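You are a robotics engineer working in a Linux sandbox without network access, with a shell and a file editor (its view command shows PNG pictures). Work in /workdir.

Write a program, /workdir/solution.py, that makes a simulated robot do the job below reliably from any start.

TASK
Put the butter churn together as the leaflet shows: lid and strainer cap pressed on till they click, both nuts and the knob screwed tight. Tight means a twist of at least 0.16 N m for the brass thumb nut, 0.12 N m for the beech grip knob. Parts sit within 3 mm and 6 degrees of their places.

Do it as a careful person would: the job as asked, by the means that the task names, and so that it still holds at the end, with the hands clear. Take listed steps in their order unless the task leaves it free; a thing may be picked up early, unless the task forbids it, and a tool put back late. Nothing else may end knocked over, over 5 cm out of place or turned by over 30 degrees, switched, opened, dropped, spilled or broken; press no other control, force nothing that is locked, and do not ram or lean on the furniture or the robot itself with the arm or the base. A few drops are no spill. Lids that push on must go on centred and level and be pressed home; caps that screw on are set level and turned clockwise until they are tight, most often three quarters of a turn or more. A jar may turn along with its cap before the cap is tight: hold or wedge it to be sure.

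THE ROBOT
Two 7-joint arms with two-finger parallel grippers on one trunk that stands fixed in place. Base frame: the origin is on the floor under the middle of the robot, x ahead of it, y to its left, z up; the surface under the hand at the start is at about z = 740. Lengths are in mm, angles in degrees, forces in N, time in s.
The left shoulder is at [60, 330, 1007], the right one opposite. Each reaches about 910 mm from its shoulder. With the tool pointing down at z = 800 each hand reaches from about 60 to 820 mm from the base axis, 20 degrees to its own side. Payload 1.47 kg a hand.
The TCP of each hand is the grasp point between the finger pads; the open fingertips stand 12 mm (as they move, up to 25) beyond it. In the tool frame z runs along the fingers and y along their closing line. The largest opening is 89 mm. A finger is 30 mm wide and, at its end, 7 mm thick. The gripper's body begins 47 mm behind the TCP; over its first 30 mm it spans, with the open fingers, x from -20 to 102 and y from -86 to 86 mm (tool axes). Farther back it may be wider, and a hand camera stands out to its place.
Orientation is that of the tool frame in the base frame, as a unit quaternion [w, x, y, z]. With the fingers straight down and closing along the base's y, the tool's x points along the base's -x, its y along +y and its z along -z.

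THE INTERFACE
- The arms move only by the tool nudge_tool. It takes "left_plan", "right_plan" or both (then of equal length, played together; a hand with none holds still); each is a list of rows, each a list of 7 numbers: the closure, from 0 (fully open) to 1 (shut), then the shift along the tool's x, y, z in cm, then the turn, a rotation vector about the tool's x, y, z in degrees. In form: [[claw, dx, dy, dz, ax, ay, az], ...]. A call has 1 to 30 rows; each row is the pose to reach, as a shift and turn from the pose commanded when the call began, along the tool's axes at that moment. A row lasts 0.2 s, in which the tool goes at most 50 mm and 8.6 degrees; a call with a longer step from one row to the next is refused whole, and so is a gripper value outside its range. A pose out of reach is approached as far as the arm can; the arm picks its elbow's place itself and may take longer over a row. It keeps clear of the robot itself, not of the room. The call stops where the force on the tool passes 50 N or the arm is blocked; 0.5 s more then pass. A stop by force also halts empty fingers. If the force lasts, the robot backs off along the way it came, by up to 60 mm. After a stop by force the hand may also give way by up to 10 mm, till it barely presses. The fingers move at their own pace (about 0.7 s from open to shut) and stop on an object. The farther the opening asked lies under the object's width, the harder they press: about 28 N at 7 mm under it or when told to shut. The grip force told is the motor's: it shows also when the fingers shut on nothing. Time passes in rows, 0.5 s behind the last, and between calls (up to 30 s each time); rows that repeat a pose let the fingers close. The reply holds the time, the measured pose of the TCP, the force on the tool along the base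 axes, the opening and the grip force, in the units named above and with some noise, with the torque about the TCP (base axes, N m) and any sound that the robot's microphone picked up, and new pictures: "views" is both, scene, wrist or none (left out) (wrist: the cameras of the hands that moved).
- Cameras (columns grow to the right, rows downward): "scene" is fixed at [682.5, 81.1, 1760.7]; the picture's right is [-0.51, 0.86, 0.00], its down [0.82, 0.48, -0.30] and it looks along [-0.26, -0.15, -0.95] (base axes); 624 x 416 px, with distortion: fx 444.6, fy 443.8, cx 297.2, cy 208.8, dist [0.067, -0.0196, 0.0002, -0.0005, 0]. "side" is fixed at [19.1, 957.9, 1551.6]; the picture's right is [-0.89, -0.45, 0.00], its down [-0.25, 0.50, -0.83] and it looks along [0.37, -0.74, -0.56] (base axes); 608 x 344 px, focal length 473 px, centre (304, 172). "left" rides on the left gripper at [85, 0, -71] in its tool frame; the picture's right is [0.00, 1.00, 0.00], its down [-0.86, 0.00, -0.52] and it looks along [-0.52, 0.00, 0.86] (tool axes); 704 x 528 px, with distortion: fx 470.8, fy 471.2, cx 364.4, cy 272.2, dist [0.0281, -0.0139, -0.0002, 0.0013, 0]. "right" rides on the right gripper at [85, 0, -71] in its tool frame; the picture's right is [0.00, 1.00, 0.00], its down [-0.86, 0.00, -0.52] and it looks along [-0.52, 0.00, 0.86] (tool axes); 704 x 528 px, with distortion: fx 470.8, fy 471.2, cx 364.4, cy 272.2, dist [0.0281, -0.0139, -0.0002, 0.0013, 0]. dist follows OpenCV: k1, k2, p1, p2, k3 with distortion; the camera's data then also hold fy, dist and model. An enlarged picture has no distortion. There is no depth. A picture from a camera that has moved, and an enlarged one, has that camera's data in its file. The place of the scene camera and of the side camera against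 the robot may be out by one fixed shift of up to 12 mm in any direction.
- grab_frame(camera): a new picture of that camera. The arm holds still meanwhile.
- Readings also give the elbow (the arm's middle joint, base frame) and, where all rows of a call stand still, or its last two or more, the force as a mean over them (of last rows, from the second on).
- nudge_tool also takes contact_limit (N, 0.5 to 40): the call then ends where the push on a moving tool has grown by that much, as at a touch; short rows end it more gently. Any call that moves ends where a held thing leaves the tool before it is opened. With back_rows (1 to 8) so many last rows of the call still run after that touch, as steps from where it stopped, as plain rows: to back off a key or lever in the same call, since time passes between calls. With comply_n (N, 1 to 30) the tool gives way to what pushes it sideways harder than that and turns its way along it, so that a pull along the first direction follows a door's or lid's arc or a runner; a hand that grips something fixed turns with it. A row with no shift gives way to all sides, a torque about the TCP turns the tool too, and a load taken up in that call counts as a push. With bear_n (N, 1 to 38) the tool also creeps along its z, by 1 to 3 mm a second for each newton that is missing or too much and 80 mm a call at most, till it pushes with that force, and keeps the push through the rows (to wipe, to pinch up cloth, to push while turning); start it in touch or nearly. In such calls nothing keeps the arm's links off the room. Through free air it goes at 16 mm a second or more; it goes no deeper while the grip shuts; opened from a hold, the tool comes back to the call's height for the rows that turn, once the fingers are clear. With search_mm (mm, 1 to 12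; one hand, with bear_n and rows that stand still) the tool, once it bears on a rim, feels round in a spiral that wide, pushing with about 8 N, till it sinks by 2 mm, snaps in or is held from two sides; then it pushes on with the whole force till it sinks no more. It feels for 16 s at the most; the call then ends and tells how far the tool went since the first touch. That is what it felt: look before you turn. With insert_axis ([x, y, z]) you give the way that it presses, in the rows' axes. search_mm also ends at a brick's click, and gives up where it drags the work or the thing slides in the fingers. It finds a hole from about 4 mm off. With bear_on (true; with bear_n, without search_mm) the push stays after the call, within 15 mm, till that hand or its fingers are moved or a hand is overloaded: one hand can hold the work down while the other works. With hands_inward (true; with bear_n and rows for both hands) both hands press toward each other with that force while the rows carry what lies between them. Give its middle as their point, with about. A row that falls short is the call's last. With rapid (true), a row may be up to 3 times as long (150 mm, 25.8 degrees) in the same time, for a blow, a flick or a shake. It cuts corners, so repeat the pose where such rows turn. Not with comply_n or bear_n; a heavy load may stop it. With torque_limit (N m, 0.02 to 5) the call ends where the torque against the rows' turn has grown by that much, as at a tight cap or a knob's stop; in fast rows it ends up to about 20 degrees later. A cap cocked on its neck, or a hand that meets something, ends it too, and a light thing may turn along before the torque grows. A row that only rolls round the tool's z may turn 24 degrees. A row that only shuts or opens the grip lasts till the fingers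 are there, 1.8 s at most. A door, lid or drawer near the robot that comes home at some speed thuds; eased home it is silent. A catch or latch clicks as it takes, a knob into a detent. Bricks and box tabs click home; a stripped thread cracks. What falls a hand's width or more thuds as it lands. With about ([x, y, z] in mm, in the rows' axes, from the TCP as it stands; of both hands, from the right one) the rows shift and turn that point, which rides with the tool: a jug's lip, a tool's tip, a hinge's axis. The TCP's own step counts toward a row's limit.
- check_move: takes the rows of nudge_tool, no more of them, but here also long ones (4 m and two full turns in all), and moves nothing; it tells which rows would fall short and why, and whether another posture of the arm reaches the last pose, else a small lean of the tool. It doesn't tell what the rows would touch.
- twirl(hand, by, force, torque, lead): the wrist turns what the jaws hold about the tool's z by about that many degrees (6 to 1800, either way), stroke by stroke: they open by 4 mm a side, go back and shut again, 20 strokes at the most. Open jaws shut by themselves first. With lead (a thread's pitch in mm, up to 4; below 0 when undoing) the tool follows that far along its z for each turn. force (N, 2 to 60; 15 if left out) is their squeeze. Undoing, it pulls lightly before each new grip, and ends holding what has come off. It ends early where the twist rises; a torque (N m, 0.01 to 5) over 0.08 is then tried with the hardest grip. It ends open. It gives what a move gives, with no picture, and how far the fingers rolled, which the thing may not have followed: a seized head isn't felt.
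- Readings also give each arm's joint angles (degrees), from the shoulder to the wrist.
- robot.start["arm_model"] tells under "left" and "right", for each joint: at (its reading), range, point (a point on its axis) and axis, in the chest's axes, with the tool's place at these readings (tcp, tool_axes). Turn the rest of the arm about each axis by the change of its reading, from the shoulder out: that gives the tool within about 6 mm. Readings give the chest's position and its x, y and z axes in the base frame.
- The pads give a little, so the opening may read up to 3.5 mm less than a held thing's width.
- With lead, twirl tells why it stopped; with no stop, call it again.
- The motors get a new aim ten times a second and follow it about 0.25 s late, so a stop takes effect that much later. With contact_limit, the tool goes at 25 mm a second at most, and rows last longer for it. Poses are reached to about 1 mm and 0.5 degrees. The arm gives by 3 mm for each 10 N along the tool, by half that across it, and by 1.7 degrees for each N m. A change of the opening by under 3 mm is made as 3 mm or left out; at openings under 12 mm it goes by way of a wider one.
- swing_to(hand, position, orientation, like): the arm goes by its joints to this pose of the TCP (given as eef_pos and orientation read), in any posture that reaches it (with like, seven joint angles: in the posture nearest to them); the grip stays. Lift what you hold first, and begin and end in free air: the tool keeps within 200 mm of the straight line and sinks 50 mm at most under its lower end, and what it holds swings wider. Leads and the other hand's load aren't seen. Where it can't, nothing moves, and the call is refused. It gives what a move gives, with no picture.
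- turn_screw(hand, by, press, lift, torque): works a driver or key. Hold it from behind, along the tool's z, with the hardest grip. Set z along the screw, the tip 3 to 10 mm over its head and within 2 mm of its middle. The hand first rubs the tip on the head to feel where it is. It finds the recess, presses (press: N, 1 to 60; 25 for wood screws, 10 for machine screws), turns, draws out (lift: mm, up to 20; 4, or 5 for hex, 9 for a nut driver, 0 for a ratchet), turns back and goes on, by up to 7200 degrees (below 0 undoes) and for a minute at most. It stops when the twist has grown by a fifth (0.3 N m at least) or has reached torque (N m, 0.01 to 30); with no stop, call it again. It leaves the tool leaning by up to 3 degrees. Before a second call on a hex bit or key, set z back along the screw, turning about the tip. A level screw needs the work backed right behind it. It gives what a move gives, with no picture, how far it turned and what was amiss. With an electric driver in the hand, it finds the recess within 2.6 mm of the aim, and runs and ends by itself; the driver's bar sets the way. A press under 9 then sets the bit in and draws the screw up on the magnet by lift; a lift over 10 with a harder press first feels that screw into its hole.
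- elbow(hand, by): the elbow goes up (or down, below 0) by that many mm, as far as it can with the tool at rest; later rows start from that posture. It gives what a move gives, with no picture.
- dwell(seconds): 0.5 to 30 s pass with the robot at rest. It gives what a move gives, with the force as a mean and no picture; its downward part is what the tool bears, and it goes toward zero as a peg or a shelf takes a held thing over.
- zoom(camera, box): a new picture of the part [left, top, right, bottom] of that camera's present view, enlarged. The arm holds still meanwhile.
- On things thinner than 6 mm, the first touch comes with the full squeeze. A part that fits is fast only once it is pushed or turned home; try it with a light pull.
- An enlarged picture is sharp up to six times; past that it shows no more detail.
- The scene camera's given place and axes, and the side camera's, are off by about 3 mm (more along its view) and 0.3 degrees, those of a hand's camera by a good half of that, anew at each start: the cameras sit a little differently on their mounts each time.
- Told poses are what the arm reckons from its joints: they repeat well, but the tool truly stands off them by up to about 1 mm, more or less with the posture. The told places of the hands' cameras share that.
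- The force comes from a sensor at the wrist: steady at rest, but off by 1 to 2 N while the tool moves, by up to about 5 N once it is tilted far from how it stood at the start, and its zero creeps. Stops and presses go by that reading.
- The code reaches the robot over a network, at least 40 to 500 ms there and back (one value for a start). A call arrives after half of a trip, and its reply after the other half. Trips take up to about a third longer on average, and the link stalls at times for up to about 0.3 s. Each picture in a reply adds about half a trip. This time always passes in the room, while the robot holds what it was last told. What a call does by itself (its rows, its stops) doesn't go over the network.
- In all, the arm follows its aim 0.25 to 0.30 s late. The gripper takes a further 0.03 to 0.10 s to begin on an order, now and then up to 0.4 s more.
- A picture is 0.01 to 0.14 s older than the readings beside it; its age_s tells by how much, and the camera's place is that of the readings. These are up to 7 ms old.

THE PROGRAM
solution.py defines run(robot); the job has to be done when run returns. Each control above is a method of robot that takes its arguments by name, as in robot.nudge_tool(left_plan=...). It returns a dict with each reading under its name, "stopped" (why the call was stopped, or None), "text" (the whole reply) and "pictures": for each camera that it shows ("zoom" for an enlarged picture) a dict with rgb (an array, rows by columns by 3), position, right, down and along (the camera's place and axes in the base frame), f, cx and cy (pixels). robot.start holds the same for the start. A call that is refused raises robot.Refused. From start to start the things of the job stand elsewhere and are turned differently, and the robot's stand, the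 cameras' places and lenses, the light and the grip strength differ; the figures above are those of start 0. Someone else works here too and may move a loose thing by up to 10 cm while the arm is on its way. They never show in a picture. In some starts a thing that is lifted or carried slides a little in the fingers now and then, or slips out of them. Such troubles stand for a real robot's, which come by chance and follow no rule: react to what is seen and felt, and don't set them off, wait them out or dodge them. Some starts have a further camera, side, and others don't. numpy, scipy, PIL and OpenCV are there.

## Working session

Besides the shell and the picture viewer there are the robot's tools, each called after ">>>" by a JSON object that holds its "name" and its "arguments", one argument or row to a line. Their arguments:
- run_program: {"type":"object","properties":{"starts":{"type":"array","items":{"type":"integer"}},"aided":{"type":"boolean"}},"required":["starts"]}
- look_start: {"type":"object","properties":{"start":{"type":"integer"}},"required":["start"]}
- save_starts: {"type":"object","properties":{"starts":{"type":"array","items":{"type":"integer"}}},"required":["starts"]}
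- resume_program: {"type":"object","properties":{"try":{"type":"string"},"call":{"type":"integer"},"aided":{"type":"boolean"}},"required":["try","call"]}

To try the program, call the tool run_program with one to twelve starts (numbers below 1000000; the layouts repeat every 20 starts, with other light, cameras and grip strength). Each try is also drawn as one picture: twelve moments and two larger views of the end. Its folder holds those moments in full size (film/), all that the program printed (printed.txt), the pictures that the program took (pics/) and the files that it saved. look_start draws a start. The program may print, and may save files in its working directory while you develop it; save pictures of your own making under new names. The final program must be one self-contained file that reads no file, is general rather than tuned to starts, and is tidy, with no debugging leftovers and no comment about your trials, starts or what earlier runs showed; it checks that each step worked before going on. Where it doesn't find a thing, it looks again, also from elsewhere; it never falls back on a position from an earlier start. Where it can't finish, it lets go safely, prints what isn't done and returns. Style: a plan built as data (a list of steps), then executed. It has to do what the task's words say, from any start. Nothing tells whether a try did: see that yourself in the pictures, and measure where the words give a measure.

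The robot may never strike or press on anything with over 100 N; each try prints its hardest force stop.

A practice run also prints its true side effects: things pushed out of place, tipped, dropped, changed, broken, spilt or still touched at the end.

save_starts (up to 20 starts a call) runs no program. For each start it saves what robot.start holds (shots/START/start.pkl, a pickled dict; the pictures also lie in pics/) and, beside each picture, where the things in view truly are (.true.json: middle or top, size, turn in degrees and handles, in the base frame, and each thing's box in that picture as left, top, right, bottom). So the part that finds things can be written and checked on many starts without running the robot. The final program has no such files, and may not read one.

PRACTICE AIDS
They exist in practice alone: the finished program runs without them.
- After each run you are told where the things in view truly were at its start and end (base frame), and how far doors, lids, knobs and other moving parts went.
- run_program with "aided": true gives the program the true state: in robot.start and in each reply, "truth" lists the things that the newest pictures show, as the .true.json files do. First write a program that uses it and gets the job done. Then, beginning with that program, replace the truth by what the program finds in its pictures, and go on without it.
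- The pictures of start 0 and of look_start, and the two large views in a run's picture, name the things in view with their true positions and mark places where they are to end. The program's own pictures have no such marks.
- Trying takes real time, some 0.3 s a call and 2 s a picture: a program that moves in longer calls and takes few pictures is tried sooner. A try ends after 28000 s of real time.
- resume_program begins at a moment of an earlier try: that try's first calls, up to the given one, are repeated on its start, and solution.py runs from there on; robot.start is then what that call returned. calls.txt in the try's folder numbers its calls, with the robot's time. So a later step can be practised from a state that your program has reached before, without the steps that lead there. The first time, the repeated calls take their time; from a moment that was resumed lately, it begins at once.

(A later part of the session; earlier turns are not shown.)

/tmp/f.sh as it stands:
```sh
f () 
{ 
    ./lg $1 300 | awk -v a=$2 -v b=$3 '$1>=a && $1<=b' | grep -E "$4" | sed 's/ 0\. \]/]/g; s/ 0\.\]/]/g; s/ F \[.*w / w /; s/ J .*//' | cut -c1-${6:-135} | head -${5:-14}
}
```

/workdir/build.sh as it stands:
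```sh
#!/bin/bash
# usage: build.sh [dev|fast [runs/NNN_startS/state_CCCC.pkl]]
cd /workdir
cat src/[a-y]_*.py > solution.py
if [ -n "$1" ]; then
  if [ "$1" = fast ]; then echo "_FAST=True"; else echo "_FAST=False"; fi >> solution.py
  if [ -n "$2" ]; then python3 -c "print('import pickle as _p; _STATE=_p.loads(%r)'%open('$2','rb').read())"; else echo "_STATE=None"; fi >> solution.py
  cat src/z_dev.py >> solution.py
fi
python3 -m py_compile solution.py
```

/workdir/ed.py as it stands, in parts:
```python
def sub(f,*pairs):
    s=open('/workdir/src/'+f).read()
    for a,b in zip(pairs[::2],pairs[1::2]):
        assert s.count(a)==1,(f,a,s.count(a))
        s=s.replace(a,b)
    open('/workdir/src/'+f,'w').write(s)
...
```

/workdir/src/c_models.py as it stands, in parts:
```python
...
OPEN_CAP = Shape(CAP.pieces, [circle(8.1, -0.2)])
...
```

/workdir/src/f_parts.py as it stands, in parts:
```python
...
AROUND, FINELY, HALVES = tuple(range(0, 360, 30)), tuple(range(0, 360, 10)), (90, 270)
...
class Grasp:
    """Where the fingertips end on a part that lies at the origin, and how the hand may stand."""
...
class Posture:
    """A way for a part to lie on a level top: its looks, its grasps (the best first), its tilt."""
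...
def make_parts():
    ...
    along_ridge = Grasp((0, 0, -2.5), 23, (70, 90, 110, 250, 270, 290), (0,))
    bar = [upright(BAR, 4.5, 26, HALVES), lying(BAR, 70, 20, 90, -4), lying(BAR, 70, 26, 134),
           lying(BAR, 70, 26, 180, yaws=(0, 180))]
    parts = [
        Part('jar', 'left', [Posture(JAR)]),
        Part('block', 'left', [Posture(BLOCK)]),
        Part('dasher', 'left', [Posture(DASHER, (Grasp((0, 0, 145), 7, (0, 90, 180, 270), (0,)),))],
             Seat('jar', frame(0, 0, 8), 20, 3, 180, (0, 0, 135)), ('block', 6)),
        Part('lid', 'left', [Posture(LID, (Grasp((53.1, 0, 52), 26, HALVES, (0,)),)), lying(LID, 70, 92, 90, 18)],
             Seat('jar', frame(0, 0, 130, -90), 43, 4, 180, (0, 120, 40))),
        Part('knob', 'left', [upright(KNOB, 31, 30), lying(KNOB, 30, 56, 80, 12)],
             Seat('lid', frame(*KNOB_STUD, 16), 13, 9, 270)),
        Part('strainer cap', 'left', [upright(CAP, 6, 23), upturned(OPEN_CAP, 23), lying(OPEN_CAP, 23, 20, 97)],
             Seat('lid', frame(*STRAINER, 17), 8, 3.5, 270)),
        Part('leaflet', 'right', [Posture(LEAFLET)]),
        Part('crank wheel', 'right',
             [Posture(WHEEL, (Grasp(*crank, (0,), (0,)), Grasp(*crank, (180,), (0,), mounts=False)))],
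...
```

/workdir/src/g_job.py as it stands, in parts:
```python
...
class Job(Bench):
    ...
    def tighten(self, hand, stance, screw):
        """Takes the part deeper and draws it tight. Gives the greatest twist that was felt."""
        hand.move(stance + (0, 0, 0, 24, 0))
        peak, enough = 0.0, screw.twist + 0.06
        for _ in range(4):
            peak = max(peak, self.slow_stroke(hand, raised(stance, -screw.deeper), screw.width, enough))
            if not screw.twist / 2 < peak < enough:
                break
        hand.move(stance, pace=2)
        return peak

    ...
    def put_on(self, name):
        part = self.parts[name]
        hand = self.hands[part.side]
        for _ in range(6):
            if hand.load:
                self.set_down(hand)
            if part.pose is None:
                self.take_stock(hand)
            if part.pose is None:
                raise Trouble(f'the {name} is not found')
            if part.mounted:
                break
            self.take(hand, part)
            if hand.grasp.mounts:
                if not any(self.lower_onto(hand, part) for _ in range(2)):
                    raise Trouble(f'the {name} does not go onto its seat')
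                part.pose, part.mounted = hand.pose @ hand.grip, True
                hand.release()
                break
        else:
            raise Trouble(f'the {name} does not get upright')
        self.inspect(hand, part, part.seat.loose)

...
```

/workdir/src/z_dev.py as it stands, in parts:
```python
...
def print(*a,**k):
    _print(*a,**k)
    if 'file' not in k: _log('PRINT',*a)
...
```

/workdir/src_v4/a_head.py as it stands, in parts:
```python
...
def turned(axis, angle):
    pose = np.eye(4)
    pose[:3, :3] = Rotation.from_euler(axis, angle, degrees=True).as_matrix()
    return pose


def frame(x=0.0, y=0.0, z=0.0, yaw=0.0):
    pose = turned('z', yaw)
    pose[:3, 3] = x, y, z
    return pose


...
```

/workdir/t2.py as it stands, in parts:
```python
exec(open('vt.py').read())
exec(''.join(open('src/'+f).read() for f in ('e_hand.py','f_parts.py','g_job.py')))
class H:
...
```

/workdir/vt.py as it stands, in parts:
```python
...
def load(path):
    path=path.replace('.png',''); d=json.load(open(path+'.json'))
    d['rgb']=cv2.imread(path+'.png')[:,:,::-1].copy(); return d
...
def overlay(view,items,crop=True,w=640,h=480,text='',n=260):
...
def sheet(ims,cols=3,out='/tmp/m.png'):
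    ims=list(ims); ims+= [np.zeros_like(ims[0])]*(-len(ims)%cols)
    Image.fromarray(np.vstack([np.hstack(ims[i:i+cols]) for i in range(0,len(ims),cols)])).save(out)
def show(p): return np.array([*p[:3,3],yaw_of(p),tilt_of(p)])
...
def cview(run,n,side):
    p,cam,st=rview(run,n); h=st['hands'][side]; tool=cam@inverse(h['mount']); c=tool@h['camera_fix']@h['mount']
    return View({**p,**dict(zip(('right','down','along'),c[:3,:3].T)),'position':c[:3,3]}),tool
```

View /tmp/m.png

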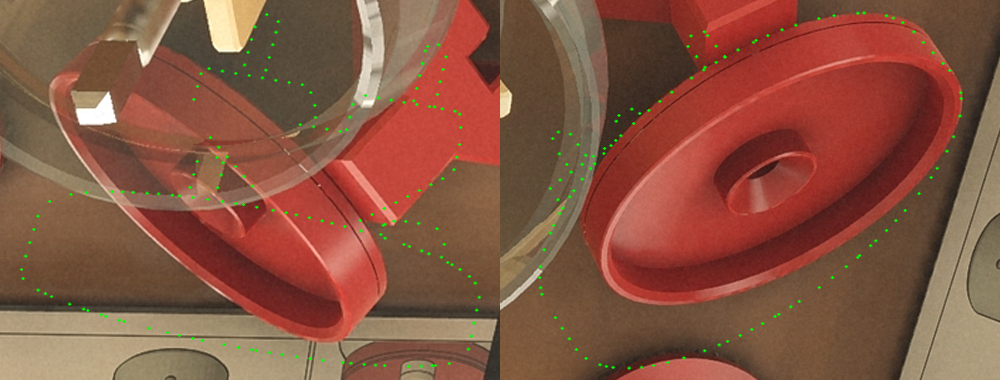

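```bash
cd /workdir; python3 - <<'E'
from ed import *
sub('f_parts.py',"Grasp((53.1, 0, 52), 26, HALVES, (0,))","Grasp((53.1, 0, 42.5), 26, HALVES, (0,))")
sub('g_job.py',"""        for _ in range(4):
            peak = max(peak, self.slow""","""        for _ in range(6):
            peak = max(peak, self.slow""")
E
./build.sh dev; echo "del PLAN[5:]" >> solution.py
```

```text
(no output)
```

>>> {"name": "run_program", "arguments": {
  "starts": [133,11,103],
  "aided": true
}}

```text
start 133: the program ran to its end; ended at 186 s after 116 calls; force stops 0; side effects: none; picture: runs/047_start133/film.png
truly, at the start (base frame, mm): glass churn jar middle [472.0, 1.0, 811.0], turned -102.0 degrees; beech dasher middle [432.0, 174.0, 828.0], turned -40.0 degrees; brass washer middle [568.0, -307.0, 755.0], turned -75.0 degrees; brass pinion middle [474.0, -162.0, 748.0], turned -82.0 degrees; crank wheel middle [612.0, -99.0, 795.0], turned -71.0 degrees; red bearing bar middle [393.0, -208.0, 749.0], turned 10.0 degrees; red churn lid middle [608.0, 239.0, 786.0], turned -86.0 degrees; brass thumb nut middle [660.0, -192.0, 748.0], turned -93.0 degrees; brass thumb nut middle [481.0, -208.0, 748.0], turned -59.0 degrees; white strainer cap middle [338.0, 229.0, 748.0], turned -78.0 degrees; beech grip knob middle [498.0, 351.0, 768.0], turned -92.0 degrees; dasher block middle [432.0, 174.0, 753.0], turned -60.0 degrees; washer rest middle [568.0, -307.0, 747.0], turned -75.0 degrees
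truly, at the end (base frame, mm): glass churn jar middle [473.0, 1.0, 811.0], turned -102.0 degrees; beech dasher middle [473.0, 1.0, 830.0], turned 1.0 degrees; brass washer middle [568.0, -307.0, 755.0], turned -75.0 degrees; brass pinion middle [474.0, -162.0, 748.0], turned -82.0 degrees; crank wheel middle [612.0, -99.0, 795.0], turned -71.0 degrees; red bearing bar middle [393.0, -208.0, 749.0], turned 10.0 degrees; red churn lid middle [473.0, -4.0, 917.0], turned -87.0 degrees; brass thumb nut middle [660.0, -192.0, 748.0], turned -93.0 degrees; brass thumb nut middle [481.0, -208.0, 748.0], turned -59.0 degrees; white strainer cap middle [338.0, 229.0, 748.0], turned -78.0 degrees; beech grip knob middle [498.0, 351.0, 768.0], turned -92.0 degrees; dasher block middle [431.0, 173.0, 753.0], turned -60.0 degrees; washer rest middle [568.0, -307.0, 747.0], turned -75.0 degrees
The churn is put together.

start 11: the program ran to its end; ended at 183 s after 108 calls; force stops 0; side effects: none; picture: runs/047_start11/film.png
truly, at the start (base frame, mm): glass churn jar middle [530.0, 54.0, 811.0], turned -110.0 degrees; beech dasher middle [447.0, 209.0, 828.0], turned -95.0 degrees; brass washer middle [559.0, -300.0, 755.0], turned -105.0 degrees; brass pinion middle [471.0, -61.0, 748.0], turned -67.0 degrees; crank wheel middle [655.0, -114.0, 795.0], turned -99.0 degrees; red bearing bar middle [359.0, -128.0, 749.0], turned 15.0 degrees; red churn lid middle [613.0, 224.0, 786.0], turned -93.0 degrees; brass thumb nut middle [594.0, -240.0, 748.0], turned -98.0 degrees; brass thumb nut middle [435.0, -245.0, 748.0], turned -100.0 degrees; white strainer cap middle [437.0, 300.0, 748.0], turned -89.0 degrees; beech grip knob middle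 [653.0, 364.0, 768.0], turned -81.0 degrees; dasher block middle [447.0, 209.0, 753.0], turned -115.0 degrees; washer rest middle [559.0, -300.0, 747.0], turned -105.0 degrees
truly, at the end (base frame, mm): glass churn jar middle [530.0, 53.0, 811.0], turned -110.0 degrees; beech dasher middle [530.0, 53.0, 830.0], turned -89.0 degrees; brass washer middle [559.0, -300.0, 755.0], turned -105.0 degrees; brass pinion middle [471.0, -61.0, 748.0], turned -67.0 degrees; crank wheel middle [655.0, -114.0, 795.0], turned -99.0 degrees; red bearing bar middle [359.0, -128.0, 749.0], turned 15.0 degrees; red churn lid middle [530.0, 49.0, 917.0], turned -88.0 degrees; brass thumb nut middle [594.0, -240.0, 748.0], turned -98.0 degrees; brass thumb nut middle [435.0, -245.0, 748.0], turned -100.0 degrees; white strainer cap middle [437.0, 300.0, 748.0], turned -89.0 degrees; beech grip knob middle [653.0, 364.0, 768.0], turned -81.0 degrees; dasher block middle [447.0, 209.0, 753.0], turned -115.0 degrees; washer rest middle [559.0, -300.0, 747.0], turned -105.0 degrees
The churn is put together.

start 103: the program ran to its end; ended at 228 s after 113 calls; force stops 0; side effects: none; picture: runs/047_start103/film.png
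truly, at the start (base frame, mm): glass churn jar middle [519.0, 27.0, 811.0], turned -104.0 degrees; beech dasher middle [393.0, 186.0, 828.0], turned -77.0 degrees; brass washer middle [629.0, -327.0, 755.0], turned -78.0 degrees; brass pinion middle [367.0, -34.0, 748.0], turned -110.0 degrees; crank wheel middle [636.0, -176.0, 795.0], turned -94.0 degrees; red bearing bar middle [551.0, -129.0, 749.0], turned 19.0 degrees; red churn lid middle [614.0, 208.0, 786.0], turned -80.0 degrees; brass thumb nut middle [482.0, -278.0, 748.0], turned -101.0 degrees; brass thumb nut middle [531.0, -273.0, 748.0], turned -112.0 degrees; white strainer cap middle [442.0, 301.0, 748.0], turned -60.0 degrees; beech grip knob middle [514.0, 398.0, 768.0], turned -64.0 degrees; dasher block middle [393.0, 186.0, 753.0], turned -97.0 degrees; washer rest middle [629.0, -327.0, 747.0], turned -78.0 degrees
truly, at the end (base frame, mm): glass churn jar middle [519.0, 27.0, 811.0], turned -104.0 degrees; beech dasher middle [519.0, 28.0, 830.0], turned -89.0 degrees; brass washer middle [629.0, -327.0, 755.0], turned -78.0 degrees; brass pinion middle [367.0, -34.0, 748.0], turned -110.0 degrees; crank wheel middle [636.0, -176.0, 795.0], turned -94.0 degrees; red bearing bar middle [551.0, -129.0, 749.0], turned 19.0 degrees; red churn lid middle [519.0, 22.0, 917.0], turned -89.0 degrees; brass thumb nut middle [482.0, -278.0, 748.0], turned -101.0 degrees; brass thumb nut middle [531.0, -273.0, 748.0], turned -112.0 degrees; white strainer cap middle [442.0, 301.0, 748.0], turned -60.0 degrees; beech grip knob middle [514.0, 398.0, 768.0], turned -64.0 degrees; dasher block middle [392.0, 185.0, 753.0], turned -97.0 degrees; washer rest middle [629.0, -327.0, 747.0], turned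 -78.0 degrees
The churn is put together.
```

```bash
cd /workdir; for r in 047_start133 047_start11 047_start103; do ./lg $r | grep -E "grip (lid|dasher)|took|miss|SLIP|choose lid" | cut -c1-140; echo; done
```

```text
 47 74 took dasher w 6.8 drawn [0. 0. 0.]
 52 81 grip dasher 0.83 d [0.2 0. 5.2] [0.1 0.1 0. ] at [-0.1 0. 24.9] SLID w 6.8 F 24.9 [472.9 0.9 898.3 91.4 0.3] TRUE [471. 0. 897. 1. 0.
 57 93 grip dasher 0.86 d [-0. -0. -0.1] [0.1 -0.1 0. ] at [0.1 0. 30.1] w 6.8 F 24.5 [472.9 1.9 748.8 91.4 0.2] TRUE [472. 1. 748. 1. 0.]
 57 93 miss ('dasher', ([0.3, -0.2, 1. ]))
 63 100 choose lid tilt 0 [18.0] [611.2 190.3 807.2 184. 0. ]
 68 108 choose lid tilt 0 [18.0] [611.8 191.7 807.6 183.6 0. ]
 72 115 took lid w 26.0 drawn [0. 0. 0.]
 77 123 grip lid 0.92 d [0. 0. -0.2] [0. -0.1 0. ] at [-1.1 0. 25.3] w 26.0 F 25.0 [472.6 122.6 953.4 -87.7 0.2] TRUE [472.8 122.5 952. -88.
 83 137 grip lid 0.87 d [-0. 0. -0.2] [0.1 -0. 0. ] at [-1.1 0. 25.3] w 26.0 F 25.2 [473. 2.1 872.4 -87.7 0.2] TRUE [472.8 1.5 871. -88. 0. 
 83 137 miss ('lid', ([0.5, 0.3, 2.7]))

 42 67 took dasher w 6.8 drawn [0. 0. 0.]
 47 75 grip dasher 0.86 d [-0.2 0. -0.2] [-0.1 0.1 -0.1] at [0.6 0. 24.5] w 6.8 F 24.1 [531. 52.3 903.2 91.4 0.1] TRUE [529. 54. 902. -89. 0
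 52 88 grip dasher 0.81 d [-0.2 -0.1 -0. ] [0.2 -0.3 -0. ] at [0.6 0. 24.5] w 6.8 F 23.3 [531. 52.4 748.7 91.7 0.4] TRUE [529. 53. 748. -89.
 52 88 miss ('dasher', ([1. , -0. , 1.1]))
 58 95 choose lid tilt 0 [18.0] [610. 175.3 807.2 178. 0. ]
 63 103 choose lid tilt 0 [18.0] [612.4 175.6 807.4 177.6 0. ]
 67 111 took lid w 25.9 drawn [0. 0. 0.]
 72 119 grip lid 0.82 d [-0.2 0.1 -0. ] [-0.2 0. -0.1] at [-0.1 0. 24.4] w 25.9 F 24.4 [530. 172.5 952.1 -87.9 0.3] TRUE [528.8 174.5 952. -
 78 134 grip lid 0.82 d [-0.4 0.1 -0.3] [0.1 -0.2 -0.1] at [-0.1 0. 24.4] w 25.9 F 23.5 [531.2 52.3 872.1 -87.8 0.1] TRUE [529.8 53.5 871. -
 78 134 miss ('lid', ([0.1, 0.4, 2.5]))

 47 94 took dasher w 7.2 drawn [0. 0. 0.]
 52 103 grip dasher 0.87 d [0.2 0.1 0.2] [-0.1 0.1 0.2] at [-0.6 0. 24.5] w 7.2 F 27.9 [519.3 28.3 902.7 90.8 0.1] TRUE [519. 27. 902. -89. 
 57 117 grip dasher 0.71 d [0. 0. 0.2] [0.1 -0.1 0. ] at [-0.6 0. 24.5] w 6.8 F 27.6 [520.4 28.6 748.7 90.9 0.5] TRUE [520. 27. 747. -89. 1.
 57 117 miss ('dasher', ([0.8, 0.1, 1. ]))
 63 127 choose lid tilt 0 [18.0] [621.8 162. 807.5 190.2 0. ]
 68 135 choose lid tilt 0 [18.0] [622.9 162. 808. 189.8 0. ]
 72 145 took lid w 26.0 drawn [0. 0. 0.]
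 77 154 grip lid 0.92 d [0.1 0.1 -0.2] [-0.2 0.2 0.1] at [-0. 0. 25.2] w 26.0 F 27.8 [520.8 148.1 953.6 -89.3 0.3] TRUE [519.9 147.5 953. -8
 83 170 grip lid 0.87 d [0. 0. -0.1] [-0.1 0.2 0.1] at [-0. 0. 25.2] w 26.0 F 27.9 [520.2 28.4 871.9 -89.2 0.3] TRUE [519.9 27.5 871. -89. 0
 83 170 miss ('lid', ([-0.2, 0.1, 1.4]))
```

```bash
cd /workdir; ./build.sh fast
```

```text
(no output)
```

>>> {"name": "run_program", "arguments": {
  "starts": [3,11,103,110,112,133],
  "aided": true
}}

```text
start 3: the program ran to its end; ended at 1606 s after 792 calls; force stops 0; side effects: none; picture: runs/048_start3/film.png
truly, at the start (base frame, mm): glass churn jar middle [519.0, 27.0, 811.0], turned -104.0 degrees; beech dasher middle [393.0, 186.0, 828.0], turned -77.0 degrees; brass washer middle [629.0, -327.0, 755.0], turned -78.0 degrees; brass pinion middle [367.0, -34.0, 748.0], turned -110.0 degrees; crank wheel middle [636.0, -176.0, 795.0], turned -94.0 degrees; red bearing bar middle [551.0, -129.0, 749.0], turned 19.0 degrees; red churn lid middle [614.0, 208.0, 786.0], turned -80.0 degrees; brass thumb nut middle [482.0, -278.0, 748.0], turned -101.0 degrees; brass thumb nut middle [531.0, -273.0, 748.0], turned -112.0 degrees; white strainer cap middle [442.0, 301.0, 748.0], turned -60.0 degrees; beech grip knob middle [514.0, 398.0, 768.0], turned -64.0 degrees; dasher block middle [393.0, 186.0, 753.0], turned -97.0 degrees; washer rest middle [629.0, -327.0, 747.0], turned -78.0 degrees
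truly, at the end (base frame, mm): glass churn jar middle [520.0, 28.0, 811.0], turned -103.0 degrees; beech dasher middle [520.0, 28.0, 830.0], turned -88.0 degrees; brass washer middle [520.0, 28.0, 892.0], turned 2.0 degrees; brass pinion middle [520.0, 29.0, 901.0], turned -88.0 degrees; crank wheel middle [522.0, -39.0, 925.0], turned 176.0 degrees; red bearing bar middle [521.0, -25.0, 951.0], turned 92.0 degrees; red churn lid middle [520.0, 23.0, 917.0], turned -88.0 degrees; brass thumb nut middle [545.0, -24.0, 966.0], turned -151.0 degrees; brass thumb nut middle [497.0, -25.0, 966.0], turned -125.0 degrees; white strainer cap middle [484.0, 41.0, 895.0], turned 45.0 degrees; beech grip knob middle [530.0, 63.0, 920.0], turned 58.0 degrees; dasher block middle [393.0, 185.0, 753.0], turned -97.0 degrees; washer rest middle [629.0, -327.0, 747.0], turned -78.0 degrees
Trouble: the crank wheel slipped out of the fingers.
Trouble: the bearing bar slipped out of the fingers.
Trouble: the bearing bar slipped out of the fingers.
Trouble: the bearing bar is not between the fingers.
Trouble: the strainer cap slipped out of the fingers.
Trouble: the left hand was stopped: the pose is out of reach.
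Trouble: the left hand was stopped: the pose is out of reach.
Trouble: the left hand was stopped: the pose is out of reach.
Trouble: the fingers shut to 0 mm on the strainer cap.
The churn is put together.

start 11: the program ran to its end; ended at 938 s after 522 calls; force stops 0; side effects: none; picture: runs/048_start11/film.png
truly, at the start (base frame, mm): glass churn jar middle [530.0, 54.0, 811.0], turned -110.0 degrees; beech dasher middle [447.0, 209.0, 828.0], turned -95.0 degrees; brass washer middle [559.0, -300.0, 755.0], turned -105.0 degrees; brass pinion middle [471.0, -61.0, 748.0], turned -67.0 degrees; crank wheel middle [655.0, -114.0, 795.0], turned -99.0 degrees; red bearing bar middle [359.0, -128.0, 749.0], turned 15.0 degrees; red churn lid middle [613.0, 224.0, 786.0], turned -93.0 degrees; brass thumb nut middle [594.0, -240.0, 748.0], turned -98.0 degrees; brass thumb nut middle [435.0, -245.0, 748.0], turned -100.0 degrees; white strainer cap middle [437.0, 300.0, 748.0], turned -89.0 degrees; beech grip knob middle [653.0, 364.0, 768.0], turned -81.0 degrees; dasher block middle [447.0, 209.0, 753.0], turned -115.0 degrees; washer rest middle [559.0, -300.0, 747.0], turned -105.0 degrees
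truly, at the end (base frame, mm): glass churn jar middle [530.0, 54.0, 811.0], turned -110.0 degrees; beech dasher middle [530.0, 54.0, 830.0], turned -88.0 degrees; brass washer middle [530.0, 54.0, 892.0], turned -25.0 degrees; brass pinion middle [530.0, 54.0, 901.0], turned -178.0 degrees; crank wheel middle [533.0, -13.0, 925.0], turned 122.0 degrees; red bearing bar middle [533.0, 1.0, 951.0], turned -87.0 degrees; red churn lid middle [530.0, 49.0, 917.0], turned -87.0 degrees; brass thumb nut middle [508.0, 0.0, 966.0], turned -158.0 degrees; brass thumb nut middle [556.0, 2.0, 966.0], turned -131.0 degrees; white strainer cap middle [494.0, 67.0, 895.0], turned -74.0 degrees; beech grip knob middle [540.0, 89.0, 920.0], turned 44.0 degrees; dasher block middle [452.0, 206.0, 753.0], turned -121.0 degrees; washer rest middle [559.0, -300.0, 747.0], turned -105.0 degrees
Trouble: the strainer cap does not go onto its seat.
Trouble: the fingers shut to 0 mm on the strainer cap.
Trouble: swing_to was refused: it found no way there; nothing moved.
The churn is put together.

start 103: the program ran to its end; ended at 1775 s after 1227 calls; force stops 0; side effects: none; picture: runs/048_start103/film.png
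truly, at the start (base frame, mm): glass churn jar middle [519.0, 27.0, 811.0], turned -104.0 degrees; beech dasher middle [393.0, 186.0, 828.0], turned -77.0 degrees; brass washer middle [629.0, -327.0, 755.0], turned -78.0 degrees; brass pinion middle [367.0, -34.0, 748.0], turned -110.0 degrees; crank wheel middle [636.0, -176.0, 795.0], turned -94.0 degrees; red bearing bar middle [551.0, -129.0, 749.0], turned 19.0 degrees; red churn lid middle [614.0, 208.0, 786.0], turned -80.0 degrees; brass thumb nut middle [482.0, -278.0, 748.0], turned -101.0 degrees; brass thumb nut middle [531.0, -273.0, 748.0], turned -112.0 degrees; white strainer cap middle [442.0, 301.0, 748.0], turned -60.0 degrees; beech grip knob middle [514.0, 398.0, 768.0], turned -64.0 degrees; dasher block middle [393.0, 186.0, 753.0], turned -97.0 degrees; washer rest middle [629.0, -327.0, 747.0], turned -78.0 degrees
truly, at the end (base frame, mm): glass churn jar middle [519.0, 27.0, 811.0], turned -104.0 degrees; beech dasher middle [382.0, 175.0, 839.0], turned -76.0 degrees; brass washer middle [629.0, -327.0, 755.0], turned -78.0 degrees; brass pinion middle [367.0, -34.0, 748.0], turned -110.0 degrees; crank wheel middle [636.0, -176.0, 795.0], turned -94.0 degrees; red bearing bar middle [551.0, -129.0, 749.0], turned 19.0 degrees; red churn lid middle [614.0, 208.0, 786.0], turned -80.0 degrees; brass thumb nut middle [482.0, -278.0, 748.0], turned -101.0 degrees; brass thumb nut middle [531.0, -273.0, 748.0], turned -112.0 degrees; white strainer cap middle [442.0, 301.0, 748.0], turned -60.0 degrees; beech grip knob middle [514.0, 398.0, 768.0], turned -64.0 degrees; dasher block middle [392.0, 186.0, 753.0], turned -97.0 degrees; washer rest middle [629.0, -327.0, 747.0], turned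 -78.0 degrees
Trouble: the dasher slipped out of the fingers.
Trouble: the dasher is not found.
Trouble: the dasher is not found.
Trouble: the dasher is not found.
Trouble: the dasher is not found.
Trouble: the dasher is not found.
Trouble: the dasher is not found.
Trouble: the dasher is not found.
Not done: put on: dasher.
Not done: put on: lid.
Not done: press home: lid.
Not done: put on: washer.
Not done: put on: pinion.
Not done: put on: crank wheel.
Not done: put on: bearing bar.
Not done: put on: first nut.
Not done: put on: second nut.
Not done: put on: strainer cap.
Not done: press home: strainer cap.
Not done: put on: knob.

start 110: the program ran to its end; ended at 533 s after 335 calls; force stops 0; side effects: none; picture: runs/048_start110/film.png
truly, at the start (base frame, mm): glass churn jar middle [490.0, 26.0, 811.0], turned -88.0 degrees; beech dasher middle [376.0, 220.0, 828.0], turned -61.0 degrees; brass washer middle [622.0, -249.0, 755.0], turned -102.0 degrees; brass pinion middle [474.0, -122.0, 748.0], turned -88.0 degrees; crank wheel middle [604.0, -132.0, 795.0], turned -73.0 degrees; red bearing bar middle [384.0, -198.0, 749.0], turned -11.0 degrees; red churn lid middle [629.0, 220.0, 786.0], turned -83.0 degrees; brass thumb nut middle [510.0, -251.0, 748.0], turned -101.0 degrees; brass thumb nut middle [442.0, -341.0, 748.0], turned -75.0 degrees; white strainer cap middle [588.0, 326.0, 748.0], turned -93.0 degrees; beech grip knob middle [515.0, 301.0, 768.0], turned -82.0 degrees; dasher block middle [376.0, 220.0, 753.0], turned -81.0 degrees; washer rest middle [622.0, -249.0, 747.0], turned -102.0 degrees
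truly, at the end (base frame, mm): glass churn jar middle [490.0, 26.0, 811.0], turned -88.0 degrees; beech dasher middle [490.0, 26.0, 830.0], turned 1.0 degrees; brass washer middle [490.0, 26.0, 892.0], turned 17.0 degrees; brass pinion middle [490.0, 26.0, 901.0], turned 91.0 degrees; crank wheel middle [494.0, -41.0, 925.0], turned -5.0 degrees; red bearing bar middle [494.0, -26.0, 951.0], turned -88.0 degrees; red churn lid middle [491.0, 21.0, 917.0], turned -87.0 degrees; brass thumb nut middle [469.0, -28.0, 966.0], turned -129.0 degrees; brass thumb nut middle [517.0, -26.0, 966.0], turned -102.0 degrees; white strainer cap middle [455.0, 38.0, 895.0], turned 46.0 degrees; beech grip knob middle [501.0, 61.0, 920.0], turned 41.0 degrees; dasher block middle [376.0, 220.0, 753.0], turned -81.0 degrees; washer rest middle [622.0, -249.0, 747.0], turned -102.0 degrees
The churn is put together.

start 112: the program ran to its end; ended at 541 s after 342 calls; force stops 0; side effects: none; picture: runs/048_start112/film.png
truly, at the start (base frame, mm): glass churn jar middle [492.0, -12.0, 811.0], turned -68.0 degrees; beech dasher middle [385.0, 160.0, 828.0], turned -38.0 degrees; brass washer middle [578.0, -342.0, 755.0], turned -51.0 degrees; brass pinion middle [476.0, -150.0, 748.0], turned -81.0 degrees; crank wheel middle [610.0, -186.0, 795.0], turned -82.0 degrees; red bearing bar middle [355.0, -228.0, 749.0], turned -5.0 degrees; red churn lid middle [620.0, 263.0, 786.0], turned -92.0 degrees; brass thumb nut middle [406.0, -248.0, 748.0], turned -56.0 degrees; brass thumb nut middle [498.0, -334.0, 748.0], turned -112.0 degrees; white strainer cap middle [525.0, 320.0, 748.0], turned -69.0 degrees; beech grip knob middle [424.0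, 273.0, 768.0], turned -94.0 degrees; dasher block middle [385.0, 160.0, 753.0], turned -58.0 degrees; washer rest middle [578.0, -342.0, 747.0], turned -51.0 degrees
truly, at the end (base frame, mm): glass churn jar middle [492.0, -12.0, 811.0], turned -68.0 degrees; beech dasher middle [492.0, -12.0, 830.0], turned 0.0 degrees; brass pinion middle [493.0, -12.0, 901.0], turned 88.0 degrees; crank wheel middle [493.0, -80.0, 925.0], turned 176.0 degrees; red bearing bar middle [493.0, -65.0, 951.0], turned -90.0 degrees; red churn lid middle [492.0, -17.0, 917.0], turned -89.0 degrees; brass thumb nut middle [469.0, -66.0, 966.0], turned -85.0 degrees; brass thumb nut middle [517.0, -65.0, 966.0], turned -138.0 degrees; white strainer cap middle [457.0, 1.0, 895.0], turned 66.0 degrees; beech grip knob middle [504.0, 22.0, 920.0], turned 27.0 degrees; dasher block middle [385.0, 160.0, 753.0], turned -58.0 degrees; washer rest middle [578.0, -342.0, 747.0], turned -51.0 degrees
The churn is put together.

start 133: the program ran to its end; ended at 505 s after 353 calls; force stops 0; side effects: none; picture: runs/048_start133/film.png
truly, at the start (base frame, mm): glass churn jar middle [472.0, 1.0, 811.0], turned -102.0 degrees; beech dasher middle [432.0, 174.0, 828.0], turned -40.0 degrees; brass washer middle [568.0, -307.0, 755.0], turned -75.0 degrees; brass pinion middle [474.0, -162.0, 748.0], turned -82.0 degrees; crank wheel middle [612.0, -99.0, 795.0], turned -71.0 degrees; red bearing bar middle [393.0, -208.0, 749.0], turned 10.0 degrees; red churn lid middle [608.0, 239.0, 786.0], turned -86.0 degrees; brass thumb nut middle [660.0, -192.0, 748.0], turned -93.0 degrees; brass thumb nut middle [481.0, -208.0, 748.0], turned -59.0 degrees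; white strainer cap middle [338.0, 229.0, 748.0], turned -78.0 degrees; beech grip knob middle [498.0, 351.0, 768.0], turned -92.0 degrees; dasher block middle [432.0, 174.0, 753.0], turned -60.0 degrees; washer rest middle [568.0, -307.0, 747.0], turned -75.0 degrees
truly, at the end (base frame, mm): glass churn jar middle [472.0, 1.0, 811.0], turned -102.0 degrees; beech dasher middle [472.0, 1.0, 830.0], turned 2.0 degrees; brass washer middle [568.0, -307.0, 755.0], turned -75.0 degrees; brass pinion middle [474.0, -162.0, 748.0], turned -82.0 degrees; crank wheel middle [612.0, -99.0, 795.0], turned -71.0 degrees; red bearing bar middle [393.0, -208.0, 749.0], turned 10.0 degrees; red churn lid middle [709.0, 149.0, 801.0], turned -21.0 degrees; brass thumb nut middle [660.0, -192.0, 748.0], turned -93.0 degrees; brass thumb nut middle [481.0, -208.0, 748.0], turned -59.0 degrees; white strainer cap middle [338.0, 229.0, 748.0], turned -78.0 degrees; beech grip knob middle [498.0, 351.0, 768.0], turned -92.0 degrees; dasher block middle [432.0, 173.0, 753.0], turned -60.0 degrees; washer rest middle [568.0, -307.0, 747.0], turned -75.0 degrees
Trouble: the lid slipped out of the fingers.
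Trouble: something is in the way of the left hand.
Trouble: something is in the way of the left hand.
Trouble: something is in the way of the left hand.
Trouble: something is in the way of the left hand.
Trouble: something is in the way of the left hand.
Trouble: something is in the way of the left hand.
Trouble: something is in the way of the left hand.
Not done: put on: lid.
Not done: press home: lid.
Not done: put on: washer.
Not done: put on: pinion.
Not done: put on: crank wheel.
Not done: put on: bearing bar.
Not done: put on: first nut.
Not done: put on: second nut.
Not done: put on: strainer cap.
Not done: press home: strainer cap.
Not done: put on: knob.
```

```bash
cd /workdir; source /tmp/f.sh; f 048_start103 35 75 "SLIP|took|found|grip" 10 150; echo; f 048_start133 60 200 "SLIP|took|found +lid|choose|PRINT" 14 150; echo; f 048_start11 225 530 "cap|PRINT|free_spot|swing" 60 165 | grep -v "none " | cut -c1-165 | head -40
```

```text
 35 68 found dasher 0.69 [392.1 186.4 746. 103.1] TRUE [393. 186. 746. -77.]
 36 68 found lid 0.81 [612.5 214.3 740. -79.9] TRUE [613. 213.4 740. -80.]
 37 68 found knob 0.83 [513.4 399.3 740.3] TRUE [514. 398. 740. -64.]
 38 68 found strainer cap 0.97 [440.6 301.5 740.3 0.3] TRUE [442. 301. 740. -60.]
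 47 101 took dasher w 6.8 drawn [0. 0.]
 49 105 SLIP dasher [394.2 186.6 1052.7 192.9 -0. ] nudge_tool
 57 116 found jar 0.43 [519.5 27.5 740. 1.3] TRUE [519. 27. 740. -104.]
 58 116 found block 0.57 [389.6 187. 740. 82.8] TRUE [392. 186. 740. -97.]
 59 116 found lid 0.78 [613.8 214. 740.3 -80.2] TRUE [613. 213.4 740. -80.]
 60 116 found knob 0.83 [514.8 399. 740.5 0.9] TRUE [514. 398. 740. -64.]

 64 107 choose lid tilt 0 [18.0] [611.4 190.2 807.1 184.]
 69 114 choose lid tilt 0 [18.0] [611.5 191.5 807.6 183.7]
 73 122 took lid w 26.0 drawn [0. 0.]
 75 126 SLIP lid [611.4 191.4 1063.8 183.6 0.1] nudge_tool
 75 126 PRINT Trouble: the lid slipped out of the fingers.
 105 157 found lid 0.11 0.90 [667.2 165.1 805.9 -21.8 90. ] TRUE [704.9 151. 740. -21. 90. ]
 105 157 choose lid tilt 90 [-inf, 5.6] [719.2 144.3 764.3 158.2 25. ]
 108 166 found lid 0.10 0.63 0.91 0.91 0.91 [666.9 166.8 805.8 -21.6 90. ] TRUE [704.9 151. 740. -21. 90. ]
 108 166 choose lid tilt 90 [-inf, 6.0] [719. 146.2 764.2 158.4 25. ]
 111 175 PRINT Trouble: something is in the way of the left hand.
 149 204 found lid 0.11 0.91 [667.3 165.2 805.7 -21.7 90. ] TRUE [704.9 151. 740. -21. 90. ]
 153 213 choose lid tilt 90 [-inf, 5.4] [719.4 144.5 764.1 158.3 25. ]
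 157 221 found lid 0.09 0.64 0.90 0.90 0.90 0.90 [666.9 166.9 805.8 -21.6 90. ] TRUE [704.9 151. 740. -21. 90. ]
 157 221 choose lid tilt 90 [-inf, 6.1] [718.9 146.2 764.2 158.4 25. ]

 258 447 STEP put_on ('strainer cap',)
 258 447 choose strainer cap tilt 0 [18.0] [435.3 297.1 771.2 90.]
 261 452 sight strainer cap 0.98 [437.6 299.2 740.6 0.7] TRUE [437. 300. 740. -89.]
 261 452 choose strainer cap tilt 0 [18.0] [437.6 299.2 771.6 90.7]
 264 457 sight strainer cap 0.81 [437.6 298.7 741.8 0.7] TRUE [437. 300. 740. -89.]
 265 459 took strainer cap w 22.8 drawn [0. 0.]
 271 473 grip strainer cap 0.95 d [-0.5 0. 0.1] [-0. -0.1 -0. ] at [-0.1 0. 24.3] w 22.8 F 23.9 [495. 67.4 939.1 -163. 0.2] TRUE [494. 67. 938. 107. 1.]
 276 480 grip strainer cap 0.81 d [2. -0.1 -2.6] [0. 22.7 -0. ] at [-0.1 0. 24.3] SLID w 22.8 F 24.3 [494.8 68.8 894.7 -162.5 22.3] TRUE [495. 63. 887. 108. 22.]
 276 480 miss ('strainer cap', ([-0.5, 2.2, 7. ]))
 280 486 grip strainer cap 0.73 d [0.6 0.1 -2.6] [0. 19.1 -0. ] at [1.9 -0.1 21.7] SLID w 22.8 F 23.5 [495.1 70.2 894.8 -162.5 18.9] TRUE [495. 63. 886. 109. 26.]
 280 486 miss ('strainer cap', ([-0.2, 3.6, 7.2]))
 284 492 grip strainer cap 0.51 d [0.3 0. -0.7] [-0. 12.2] at [2.5 0. 19. ] SLID w 22.8 F 24.4 [496.1 67.5 893.7 -163. 12.2] TRUE [496. 59. 887. 110. 27.]
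 284 492 miss ('strainer cap', ([0.8, 1. , 6. ]))
 288 497 grip strainer cap 0.46 d [6.1 0. 3.9] [-0. 3.8] at [2.8 0. 18.4] w 22.8 F 24.3 [496.9 67.7 886.8 -162.6 3.6] TRUE [497. 60. 891. 110. 15.]
 288 497 miss ('strainer cap', ([1.8, 0.4, 6.3]))
 292 502 grip strainer cap 0.42 d [6.5 -0.1 4.7] [0. 2.2 -0. ] at [2.8 0. 18.4] w 22.8 F 24.5 [494.7 66.5 886.3 -162.6 2.2] TRUE [495. 59. 891. 110. 16.]
 292 502 miss ('strainer cap', ([-0.5, -0.3, 6.6]))
 296 508 grip strainer cap 0.45 d [6.3 -0. 4.3] [0. -1.7 -0. ] at [2.8 0. 18.4] w 22.8 F 23.8 [495.1 67.1 886.4 -162.6 2.2] TRUE [495. 60. 891. 110. 15.]
 296 508 miss ('strainer cap', ([-0.2, 0.6, 6.4]))
 300 513 grip strainer cap 0.45 d [6.1 0.1 4.3] [-0. 2.4] at [2.8 0. 18.4] w 22.8 F 23.8 [496.7 66.3 886.3 -162.7 2.3] TRUE [496. 58. 891. 110. 16.]
 300 513 miss ('strainer cap', ([1.4, -0.6, 6.1]))
 302 517 lower_onto ('strainer cap', False, 'off', ([1.1, -0.3, 39. ]), ([492.3, 79. , 945.6, 287.7, -54.4]), ([-0.3, -0.9, -1.1]))
 304 519 grip strainer cap 0.62 d [1.5 -0. 0.4] [0. 11.6 -0. ] at [2.8 0. 18.4] SLID w 22.8 F 23.4 [495. 68.2 939. -177.9 11.9] TRUE [493. 59. 937. 95. 16.]
 309 526 grip strainer cap 0.61 d [0.7 0.1 -0.4] [-0. 8.9] at [4.3 0. 18.7] SLID w 22.8 F 24.2 [496.6 69.4 892. -177.9 8.6] TRUE [494. 61. 893. 95. 6.]
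 309 526 miss ('strainer cap', ([0.8, 1.4, 4.8]))
 313 531 grip strainer cap 0.45 d [0.8 0.1 -0.6] [-0. 9.3] at [5. 0.1 18.4] w 22.8 F 23.9 [496. 70.8 890.7 -177.1 9.4] TRUE [494. 62. 895. 96. 1.]
 313 531 miss ('strainer cap', ([0.2, 1. , 4.1]))
 317 536 grip strainer cap 0.46 d [0.8 0.1 -0.7] [-0. 9.5] at [5. 0.1 18.4] w 22.8 F 23.9 [496.3 67.8 890.9 -178.2 9.3] TRUE [494. 59. 895. 95. 2.]
 317 536 miss ('strainer cap', ([0.5, -2. , 4.2]))
 321 542 grip strainer cap 0.46 d [0.8 0.1 -0.6] [-0. 9.5] at [5. 0.1 18.4] w 22.8 F 23.9 [497.2 70.3 890.7 -177.7 9.2] TRUE [495. 61. 895. 96. 2.]
 321 542 miss ('strainer cap', ([1.5, 0.5, 4. ]))
 325 547 grip strainer cap 0.44 d [1.2 0.1 -1. ] [-0. 14.4 -0. ] at [5. 0.1 18.4] w 22.8 F 23.8 [495. 69.8 890.8 -177.8 14.4] TRUE [492. 60. 895. 96. 2.]
 325 547 miss ('strainer cap', ([-0.6, -1. , 4.3]))
 329 552 grip strainer cap 0.43 d [0.5 0. -0.4] [-0. 6.6] at [5. 0.1 18.4] w 22.8 F 24.0 [494.4 69.7 890.9 -177.5 6.3] TRUE [492. 61. 895. 96. 1.]
 329 552 miss ('strainer cap', ([-1.3, 0.5, 4. ]))
 333 557 grip strainer cap 0.46 d [0.8 0.1 -0.6] [-0. 9.6] at [5. 0.1 18.4] w 22.8 F 23.7 [496.7 69.5 890.7 -177.5 9.6] TRUE [494. 61. 895. 96. 2.]
 333 557 miss ('strainer cap', ([1. , -0.4, 4. ]))
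 335 561 lower_onto ('strainer cap', False, 'off', ([1.1, -0.6, 38.6]), ([495.9, 83.7, 941.4, 272.9, -74.7]), ([-0.2, -0.7, -0.7]))
 335 561 PRINT Trouble: the strainer cap does not go onto its seat.
 345 577 STEP put_on ('strainer cap',)
```

```bash
cd /workdir; source /tmp/f.sh; f 048_start11 336 500 "cap|PRINT|free_spot|swing|SHORT|block" 80 165 | grep -v "none " | head -34; echo; f 048_start3 480 792 "SLIP|found +strainer|PRINT|free_spot|swing|SHORT|choose|took" 80 165 | head -34
```

```text
 344 577 found block 0.63 [446. 206.6 740.6 65.9] TRUE [446. 209. 740. -114.]
 345 577 STEP put_on ('strainer cap',)
 345 577 free_spot (([459.9, 336.4, 825.8, 270. , -74.8]), 0, ([460. , 320. , 740. , 179.7,]))
 352 600 choose strainer cap tilt 0 [18.0] [460. 320. 771. 239.7]
 370 622 found block 0.43 [447.9 205.9 740.6 65.9] TRUE [446. 209. 740. -114.]
 372 622 MISS strainer cap 0.00 [494.3 65. 882.5 -87.1] TRUE [417. 264. 736. -107. 92.]
 373 622 found strainer cap 0.34 0.24 0.72 [409.2 262.6 753.3 164.4 97. ] TRUE [417. 264. 736. -107. 92.]
 385 647 choose strainer cap tilt 97 [-10.6, -6.3, 1.6, 9.3] [395. 275.9 769.2 144.4 45. ]
 388 658 found strainer cap 0.35 0.27 0.76 0.72 0.54 0.72 [408.4 267.1 753. 164.5 97. ] TRUE [417. 264. 736. -107. 92.]
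 388 658 choose strainer cap tilt 97 [-8.7, -2.8, 4.1, 11.8] [394.2 280.4 768.9 144.5 45. ]
 391 670 PRINT Trouble: the fingers shut to 0 mm on the strainer cap.
 399 685 PRINT Trouble: swing_to was refused: it found no way there; nothing moved.
 402 693 left swing_to ['hand', 'position', 'orientation', 'like'] [] [389.8 339.6 1085.3 159.9 -0.1] w 10.0
 407 700 found block 0.52 [448.4 203.9 740.9 60.1] TRUE [452. 206. 740. -120.]
 409 700 found strainer cap 0.41 0.29 0.75 [413.6 251.4 753. -136.5 97. ] TRUE [423. 259. 739. -48. 97.]
 409 700 STEP put_on ('strainer cap',)
 409 700 choose strainer cap tilt 97 [-12.3, -12.1, -8.5, -4.2, -8.4, 1.9, 9.8] [395.3 268.5 769. 153.5 45. ]
 413 722 found strainer cap 0.33 0.25 0.62 0.76 0.48 0.48 [416.1 255.1 753.1 -136.8 97. ] TRUE [423. 259. 739. -48. 97.]
 413 722 choose strainer cap tilt 97 [-12.5, -12.2, -4.8, -1.1, -2.9, 1.5, 9.6] [398. 272.4 769. 153.2 45. ]
 416 740 took strainer cap w 16.8 drawn [0. 0.]
 418 745 free_spot (([366.5, 343.4, 769.5, 120. , 45.1]), 97, ([380. , 320. , 740. , 9.8,]))
 424 758 choose strainer cap tilt 97 [18.0] [390.4 321.8 770.2 189.8 -25. ]
 429 768 found strainer cap 0.47 0.32 0.97 [373.5 312.4 752.8 -157.4 97. ] TRUE [378. 316. 737. -69. 97.]
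 429 768 choose strainer cap tilt 97 [18.0] [390.4 319.5 769.8 202.6 -25. ]
 432 776 took strainer cap w 22.8 drawn [0. 0.]
 434 781 free_spot (([379.9, 336. , 765.4, 90. , 54.9]), 0, ([380. , 320. , 740. , -90.4,]))
 440 796 choose strainer cap tilt 0 [18.0] [380. 320. 771. 209.6]
 445 807 found strainer cap 0.98 0.61 0.42 [378.5 321.3 740.7 -90.8] TRUE [377. 321. 740. -168.]
 445 807 choose strainer cap tilt 0 [18.0] [378.5 321.3 771.7 209.2]
 448 813 sight strainer cap 0.80 [378.7 321.4 741.1 -90.6] TRUE [377. 321. 740. -168.]
 449 815 took strainer cap w 22.8 drawn [0. 0.]
 454 825 grip strainer cap 0.96 d [-0.2 0. 0.1] [-0. -0.1] at [0.6 -0. 24.4] w 22.8 F 24.1 [492.5 66. 940.1 2.9 0.2] TRUE [491. 66. 938. -74.]
 459 833 grip strainer cap 1.00 d [-0.2 0. 0.1] [-0. -0.] at [0.6 -0. 24.4] w 22.8 F 24.6 [496. 66.2 889.8 2.9 0.3] TRUE [494. 66. 888. -74. 1.]
 459 833 miss ('strainer cap', ([0.1, -0. , 0.7]))

 490 983 found strainer cap 0.28 0.24 0.83 [300.5 258.2 753.3 0.1 97. ] TRUE [698. 1. 740. -169. 180.]
 490 983 choose strainer cap tilt 97 [18.0] [282.3 258.1 770.2 0.1 -25. ]
 492 997 SHORT left goal [282.3 258.1 834.7 0.1 -25. ] at [282.7 256.6 882. -0.2 -24.8]
 493 998 PRINT Trouble: the left hand was stopped: the pose is out of reach.
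 535 1052 found strainer cap 0.26 0.23 0.83 [300.3 257.7 753.3 0.1 97. ] TRUE [698. 1. 740. -169. 180.]
 542 1076 left swing_to ['hand', 'position', 'orientation', 'like'] [] [390.3 339.7 1085.1 160.1 0.1] w 61.9
 542 1076 choose strainer cap tilt 97 [18.0] [282.1 257.7 770.2 0.1 -25. ]
 545 1086 SHORT left goal [282.1 257.7 834.7 0.1 -25. ] at [282.1 257.1 881.8 -0. -24.9]
 546 1087 PRINT Trouble: the left hand was stopped: the pose is out of reach.
 565 1102 found strainer cap 0.27 0.22 0.79 [300.1 257.3 753.3 0.1 97. ] TRUE [698. 1. 740. -169. 180.]
 573 1129 left swing_to ['hand', 'position', 'orientation', 'like'] [] [389.5 339.7 1084.7 160.2 -0.1] w 61.9
 573 1129 choose strainer cap tilt 97 [18.0] [281.9 257.3 770.2 0.1 -25. ]
 576 1138 SHORT left goal [281.9 257.3 834.7 0.1 -25. ] at [282.2 257.9 880.7 -0. -24.8]
 577 1140 PRINT Trouble: the left hand was stopped: the pose is out of reach.
 616 1196 found strainer cap 0.95 0.84 0.48 [698.3 0.6 755.8 179.8 180. ] TRUE [698. 1. 740. -169. 180.]
 625 1237 left swing_to ['hand', 'position', 'orientation', 'like'] [] [389.9 339.3 1086.6 159.9 -0. ] w 61.9
 625 1237 choose strainer cap tilt 180 [0.8, 6.5] [690.3 7.5 770.3 139.8 25. ]
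 628 1246 found strainer cap 0.91 0.94 0.94 0.94 0.94 0.85 0.84 0.84 0.84 0.37 [697.2 1.1 756.5 -179.8 180. ] TRUE [698. 1. 740. -169. 180.]
 628 1246 choose strainer cap tilt 180 [2.1, 7.4] [685.9 -12.4 770.1 230.2 45. ]
 633 1265 SHORT left goal [685.9 -12.4 770.1 230.2 45. ] at [688.4 -18.5 780.6 229.6 44.9]
 635 1269 PRINT Trouble: the fingers shut to 0 mm on the strainer cap.
 644 1289 left swing_to ['hand', 'position', 'orientation', 'like'] [] [389.3 340.5 1085.6 160. -0.2] w 10.1
 658 1295 found strainer cap 0.95 0.84 0.55 [705.2 4.5 756.5 -179.5 180. ] TRUE [705. 5. 740. -173. 180.]
 663 1319 choose strainer cap tilt 180 [-4.7, 5.7] [694.6 4.4 771. 180.5 25. ]
 667 1333 found strainer cap 0.95 0.94 0.94 0.94 0.94 0.88 0.84 0.84 0.84 0.35 [704.6 4.6 756.9 -180. 180. ] TRUE [705. 5. 740. -173. 180.]
 667 1333 choose strainer cap tilt 180 [-3.9, 4.8, 8.6] [689.6 17.1 771.4 140. 25. ]
 673 1355 took strainer cap w 22.4 drawn [0. 0.]
 675 1360 free_spot (([620. , 199.5, 770.6, 90. , 24.9]), 180, ([620. , 180. , 740. , 130.1,]))
 681 1375 choose strainer cap tilt 180 [18.0] [619.4 183.5 769.9 280.1 -20. ]
 687 1390 found strainer cap 0.95 0.79 0.66 [622.3 180. 756.3 -51.1 180. ] TRUE [622. 180. 740. 137. 180.]
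 687 1390 choose strainer cap tilt 180 [18.0] [621.8 183.5 770.6 278.9 -20. ]
 690 1398 took strainer cap w 22.7 drawn [0. 0.]
 692 1403 free_spot (([609.6, 198. , 764.9, 120. , 57.2]), 97, ([620. , 180. , 740. , -60.3,]))
 703 1431 choose strainer cap tilt 97 [18.0] [625.2 170.8 770.2 119.7 -25. ]
```

```bash
cd /workdir; cat > /tmp/t13.py <<'E'
__name__='x'; exec(open('t2.py').read())
ims=[]; P=Posture(OPEN_CAP,(),97)
for c in (490,535):
    v,t=cview('048_start3',c,'left'); pose=frame(300.4,258,753.3,0.1)@turned('y',97)
    ims.append(overlay(v,[(OPEN_CAP,pose)],crop=False,w=500,h=380)); print(show(t))
f=pic('048_start103',58); ims.append(cv2.resize(load(f)['rgb'],(500,380)))
f=pic('048_start133',105); ims.append(cv2.resize(load(f)['rgb'],(500,380)))
f=pic('048_start133',108); ims.append(cv2.resize(load(f)['rgb'],(500,380)))
ims.append(cv2.resize(cv2.imread(sorted(glob.glob('runs/048_start133/film/*'))[-1])[:,:,::-1],(500,380)))
sheet(ims,3)
E
python3 /tmp/t13.py; source /tmp/f.sh; f 048_start133 108 113 "." 10 220
```

```text
[ 330.49  340.44 1130.25 -149.88  179.45]
[ 330.33  339.42 1129.75 -149.87  179.71]
 108 166 found lid 0.10 0.63 0.91 0.91 0.91 [666.9 166.8 805.8 -21.6 90. ] TRUE [704.9 151. 740. -21. 90. ]
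 108 166 choose lid tilt 90 [-inf, 6.0] [719. 146.2 764.2 158.4 25. ]
 111 175 left ['contact_limit'] touch[] [719.5 144.8 808.4 158.6 24.8] w 80.3
 111 175 PRINT Trouble: something is in the way of the left hand.
```

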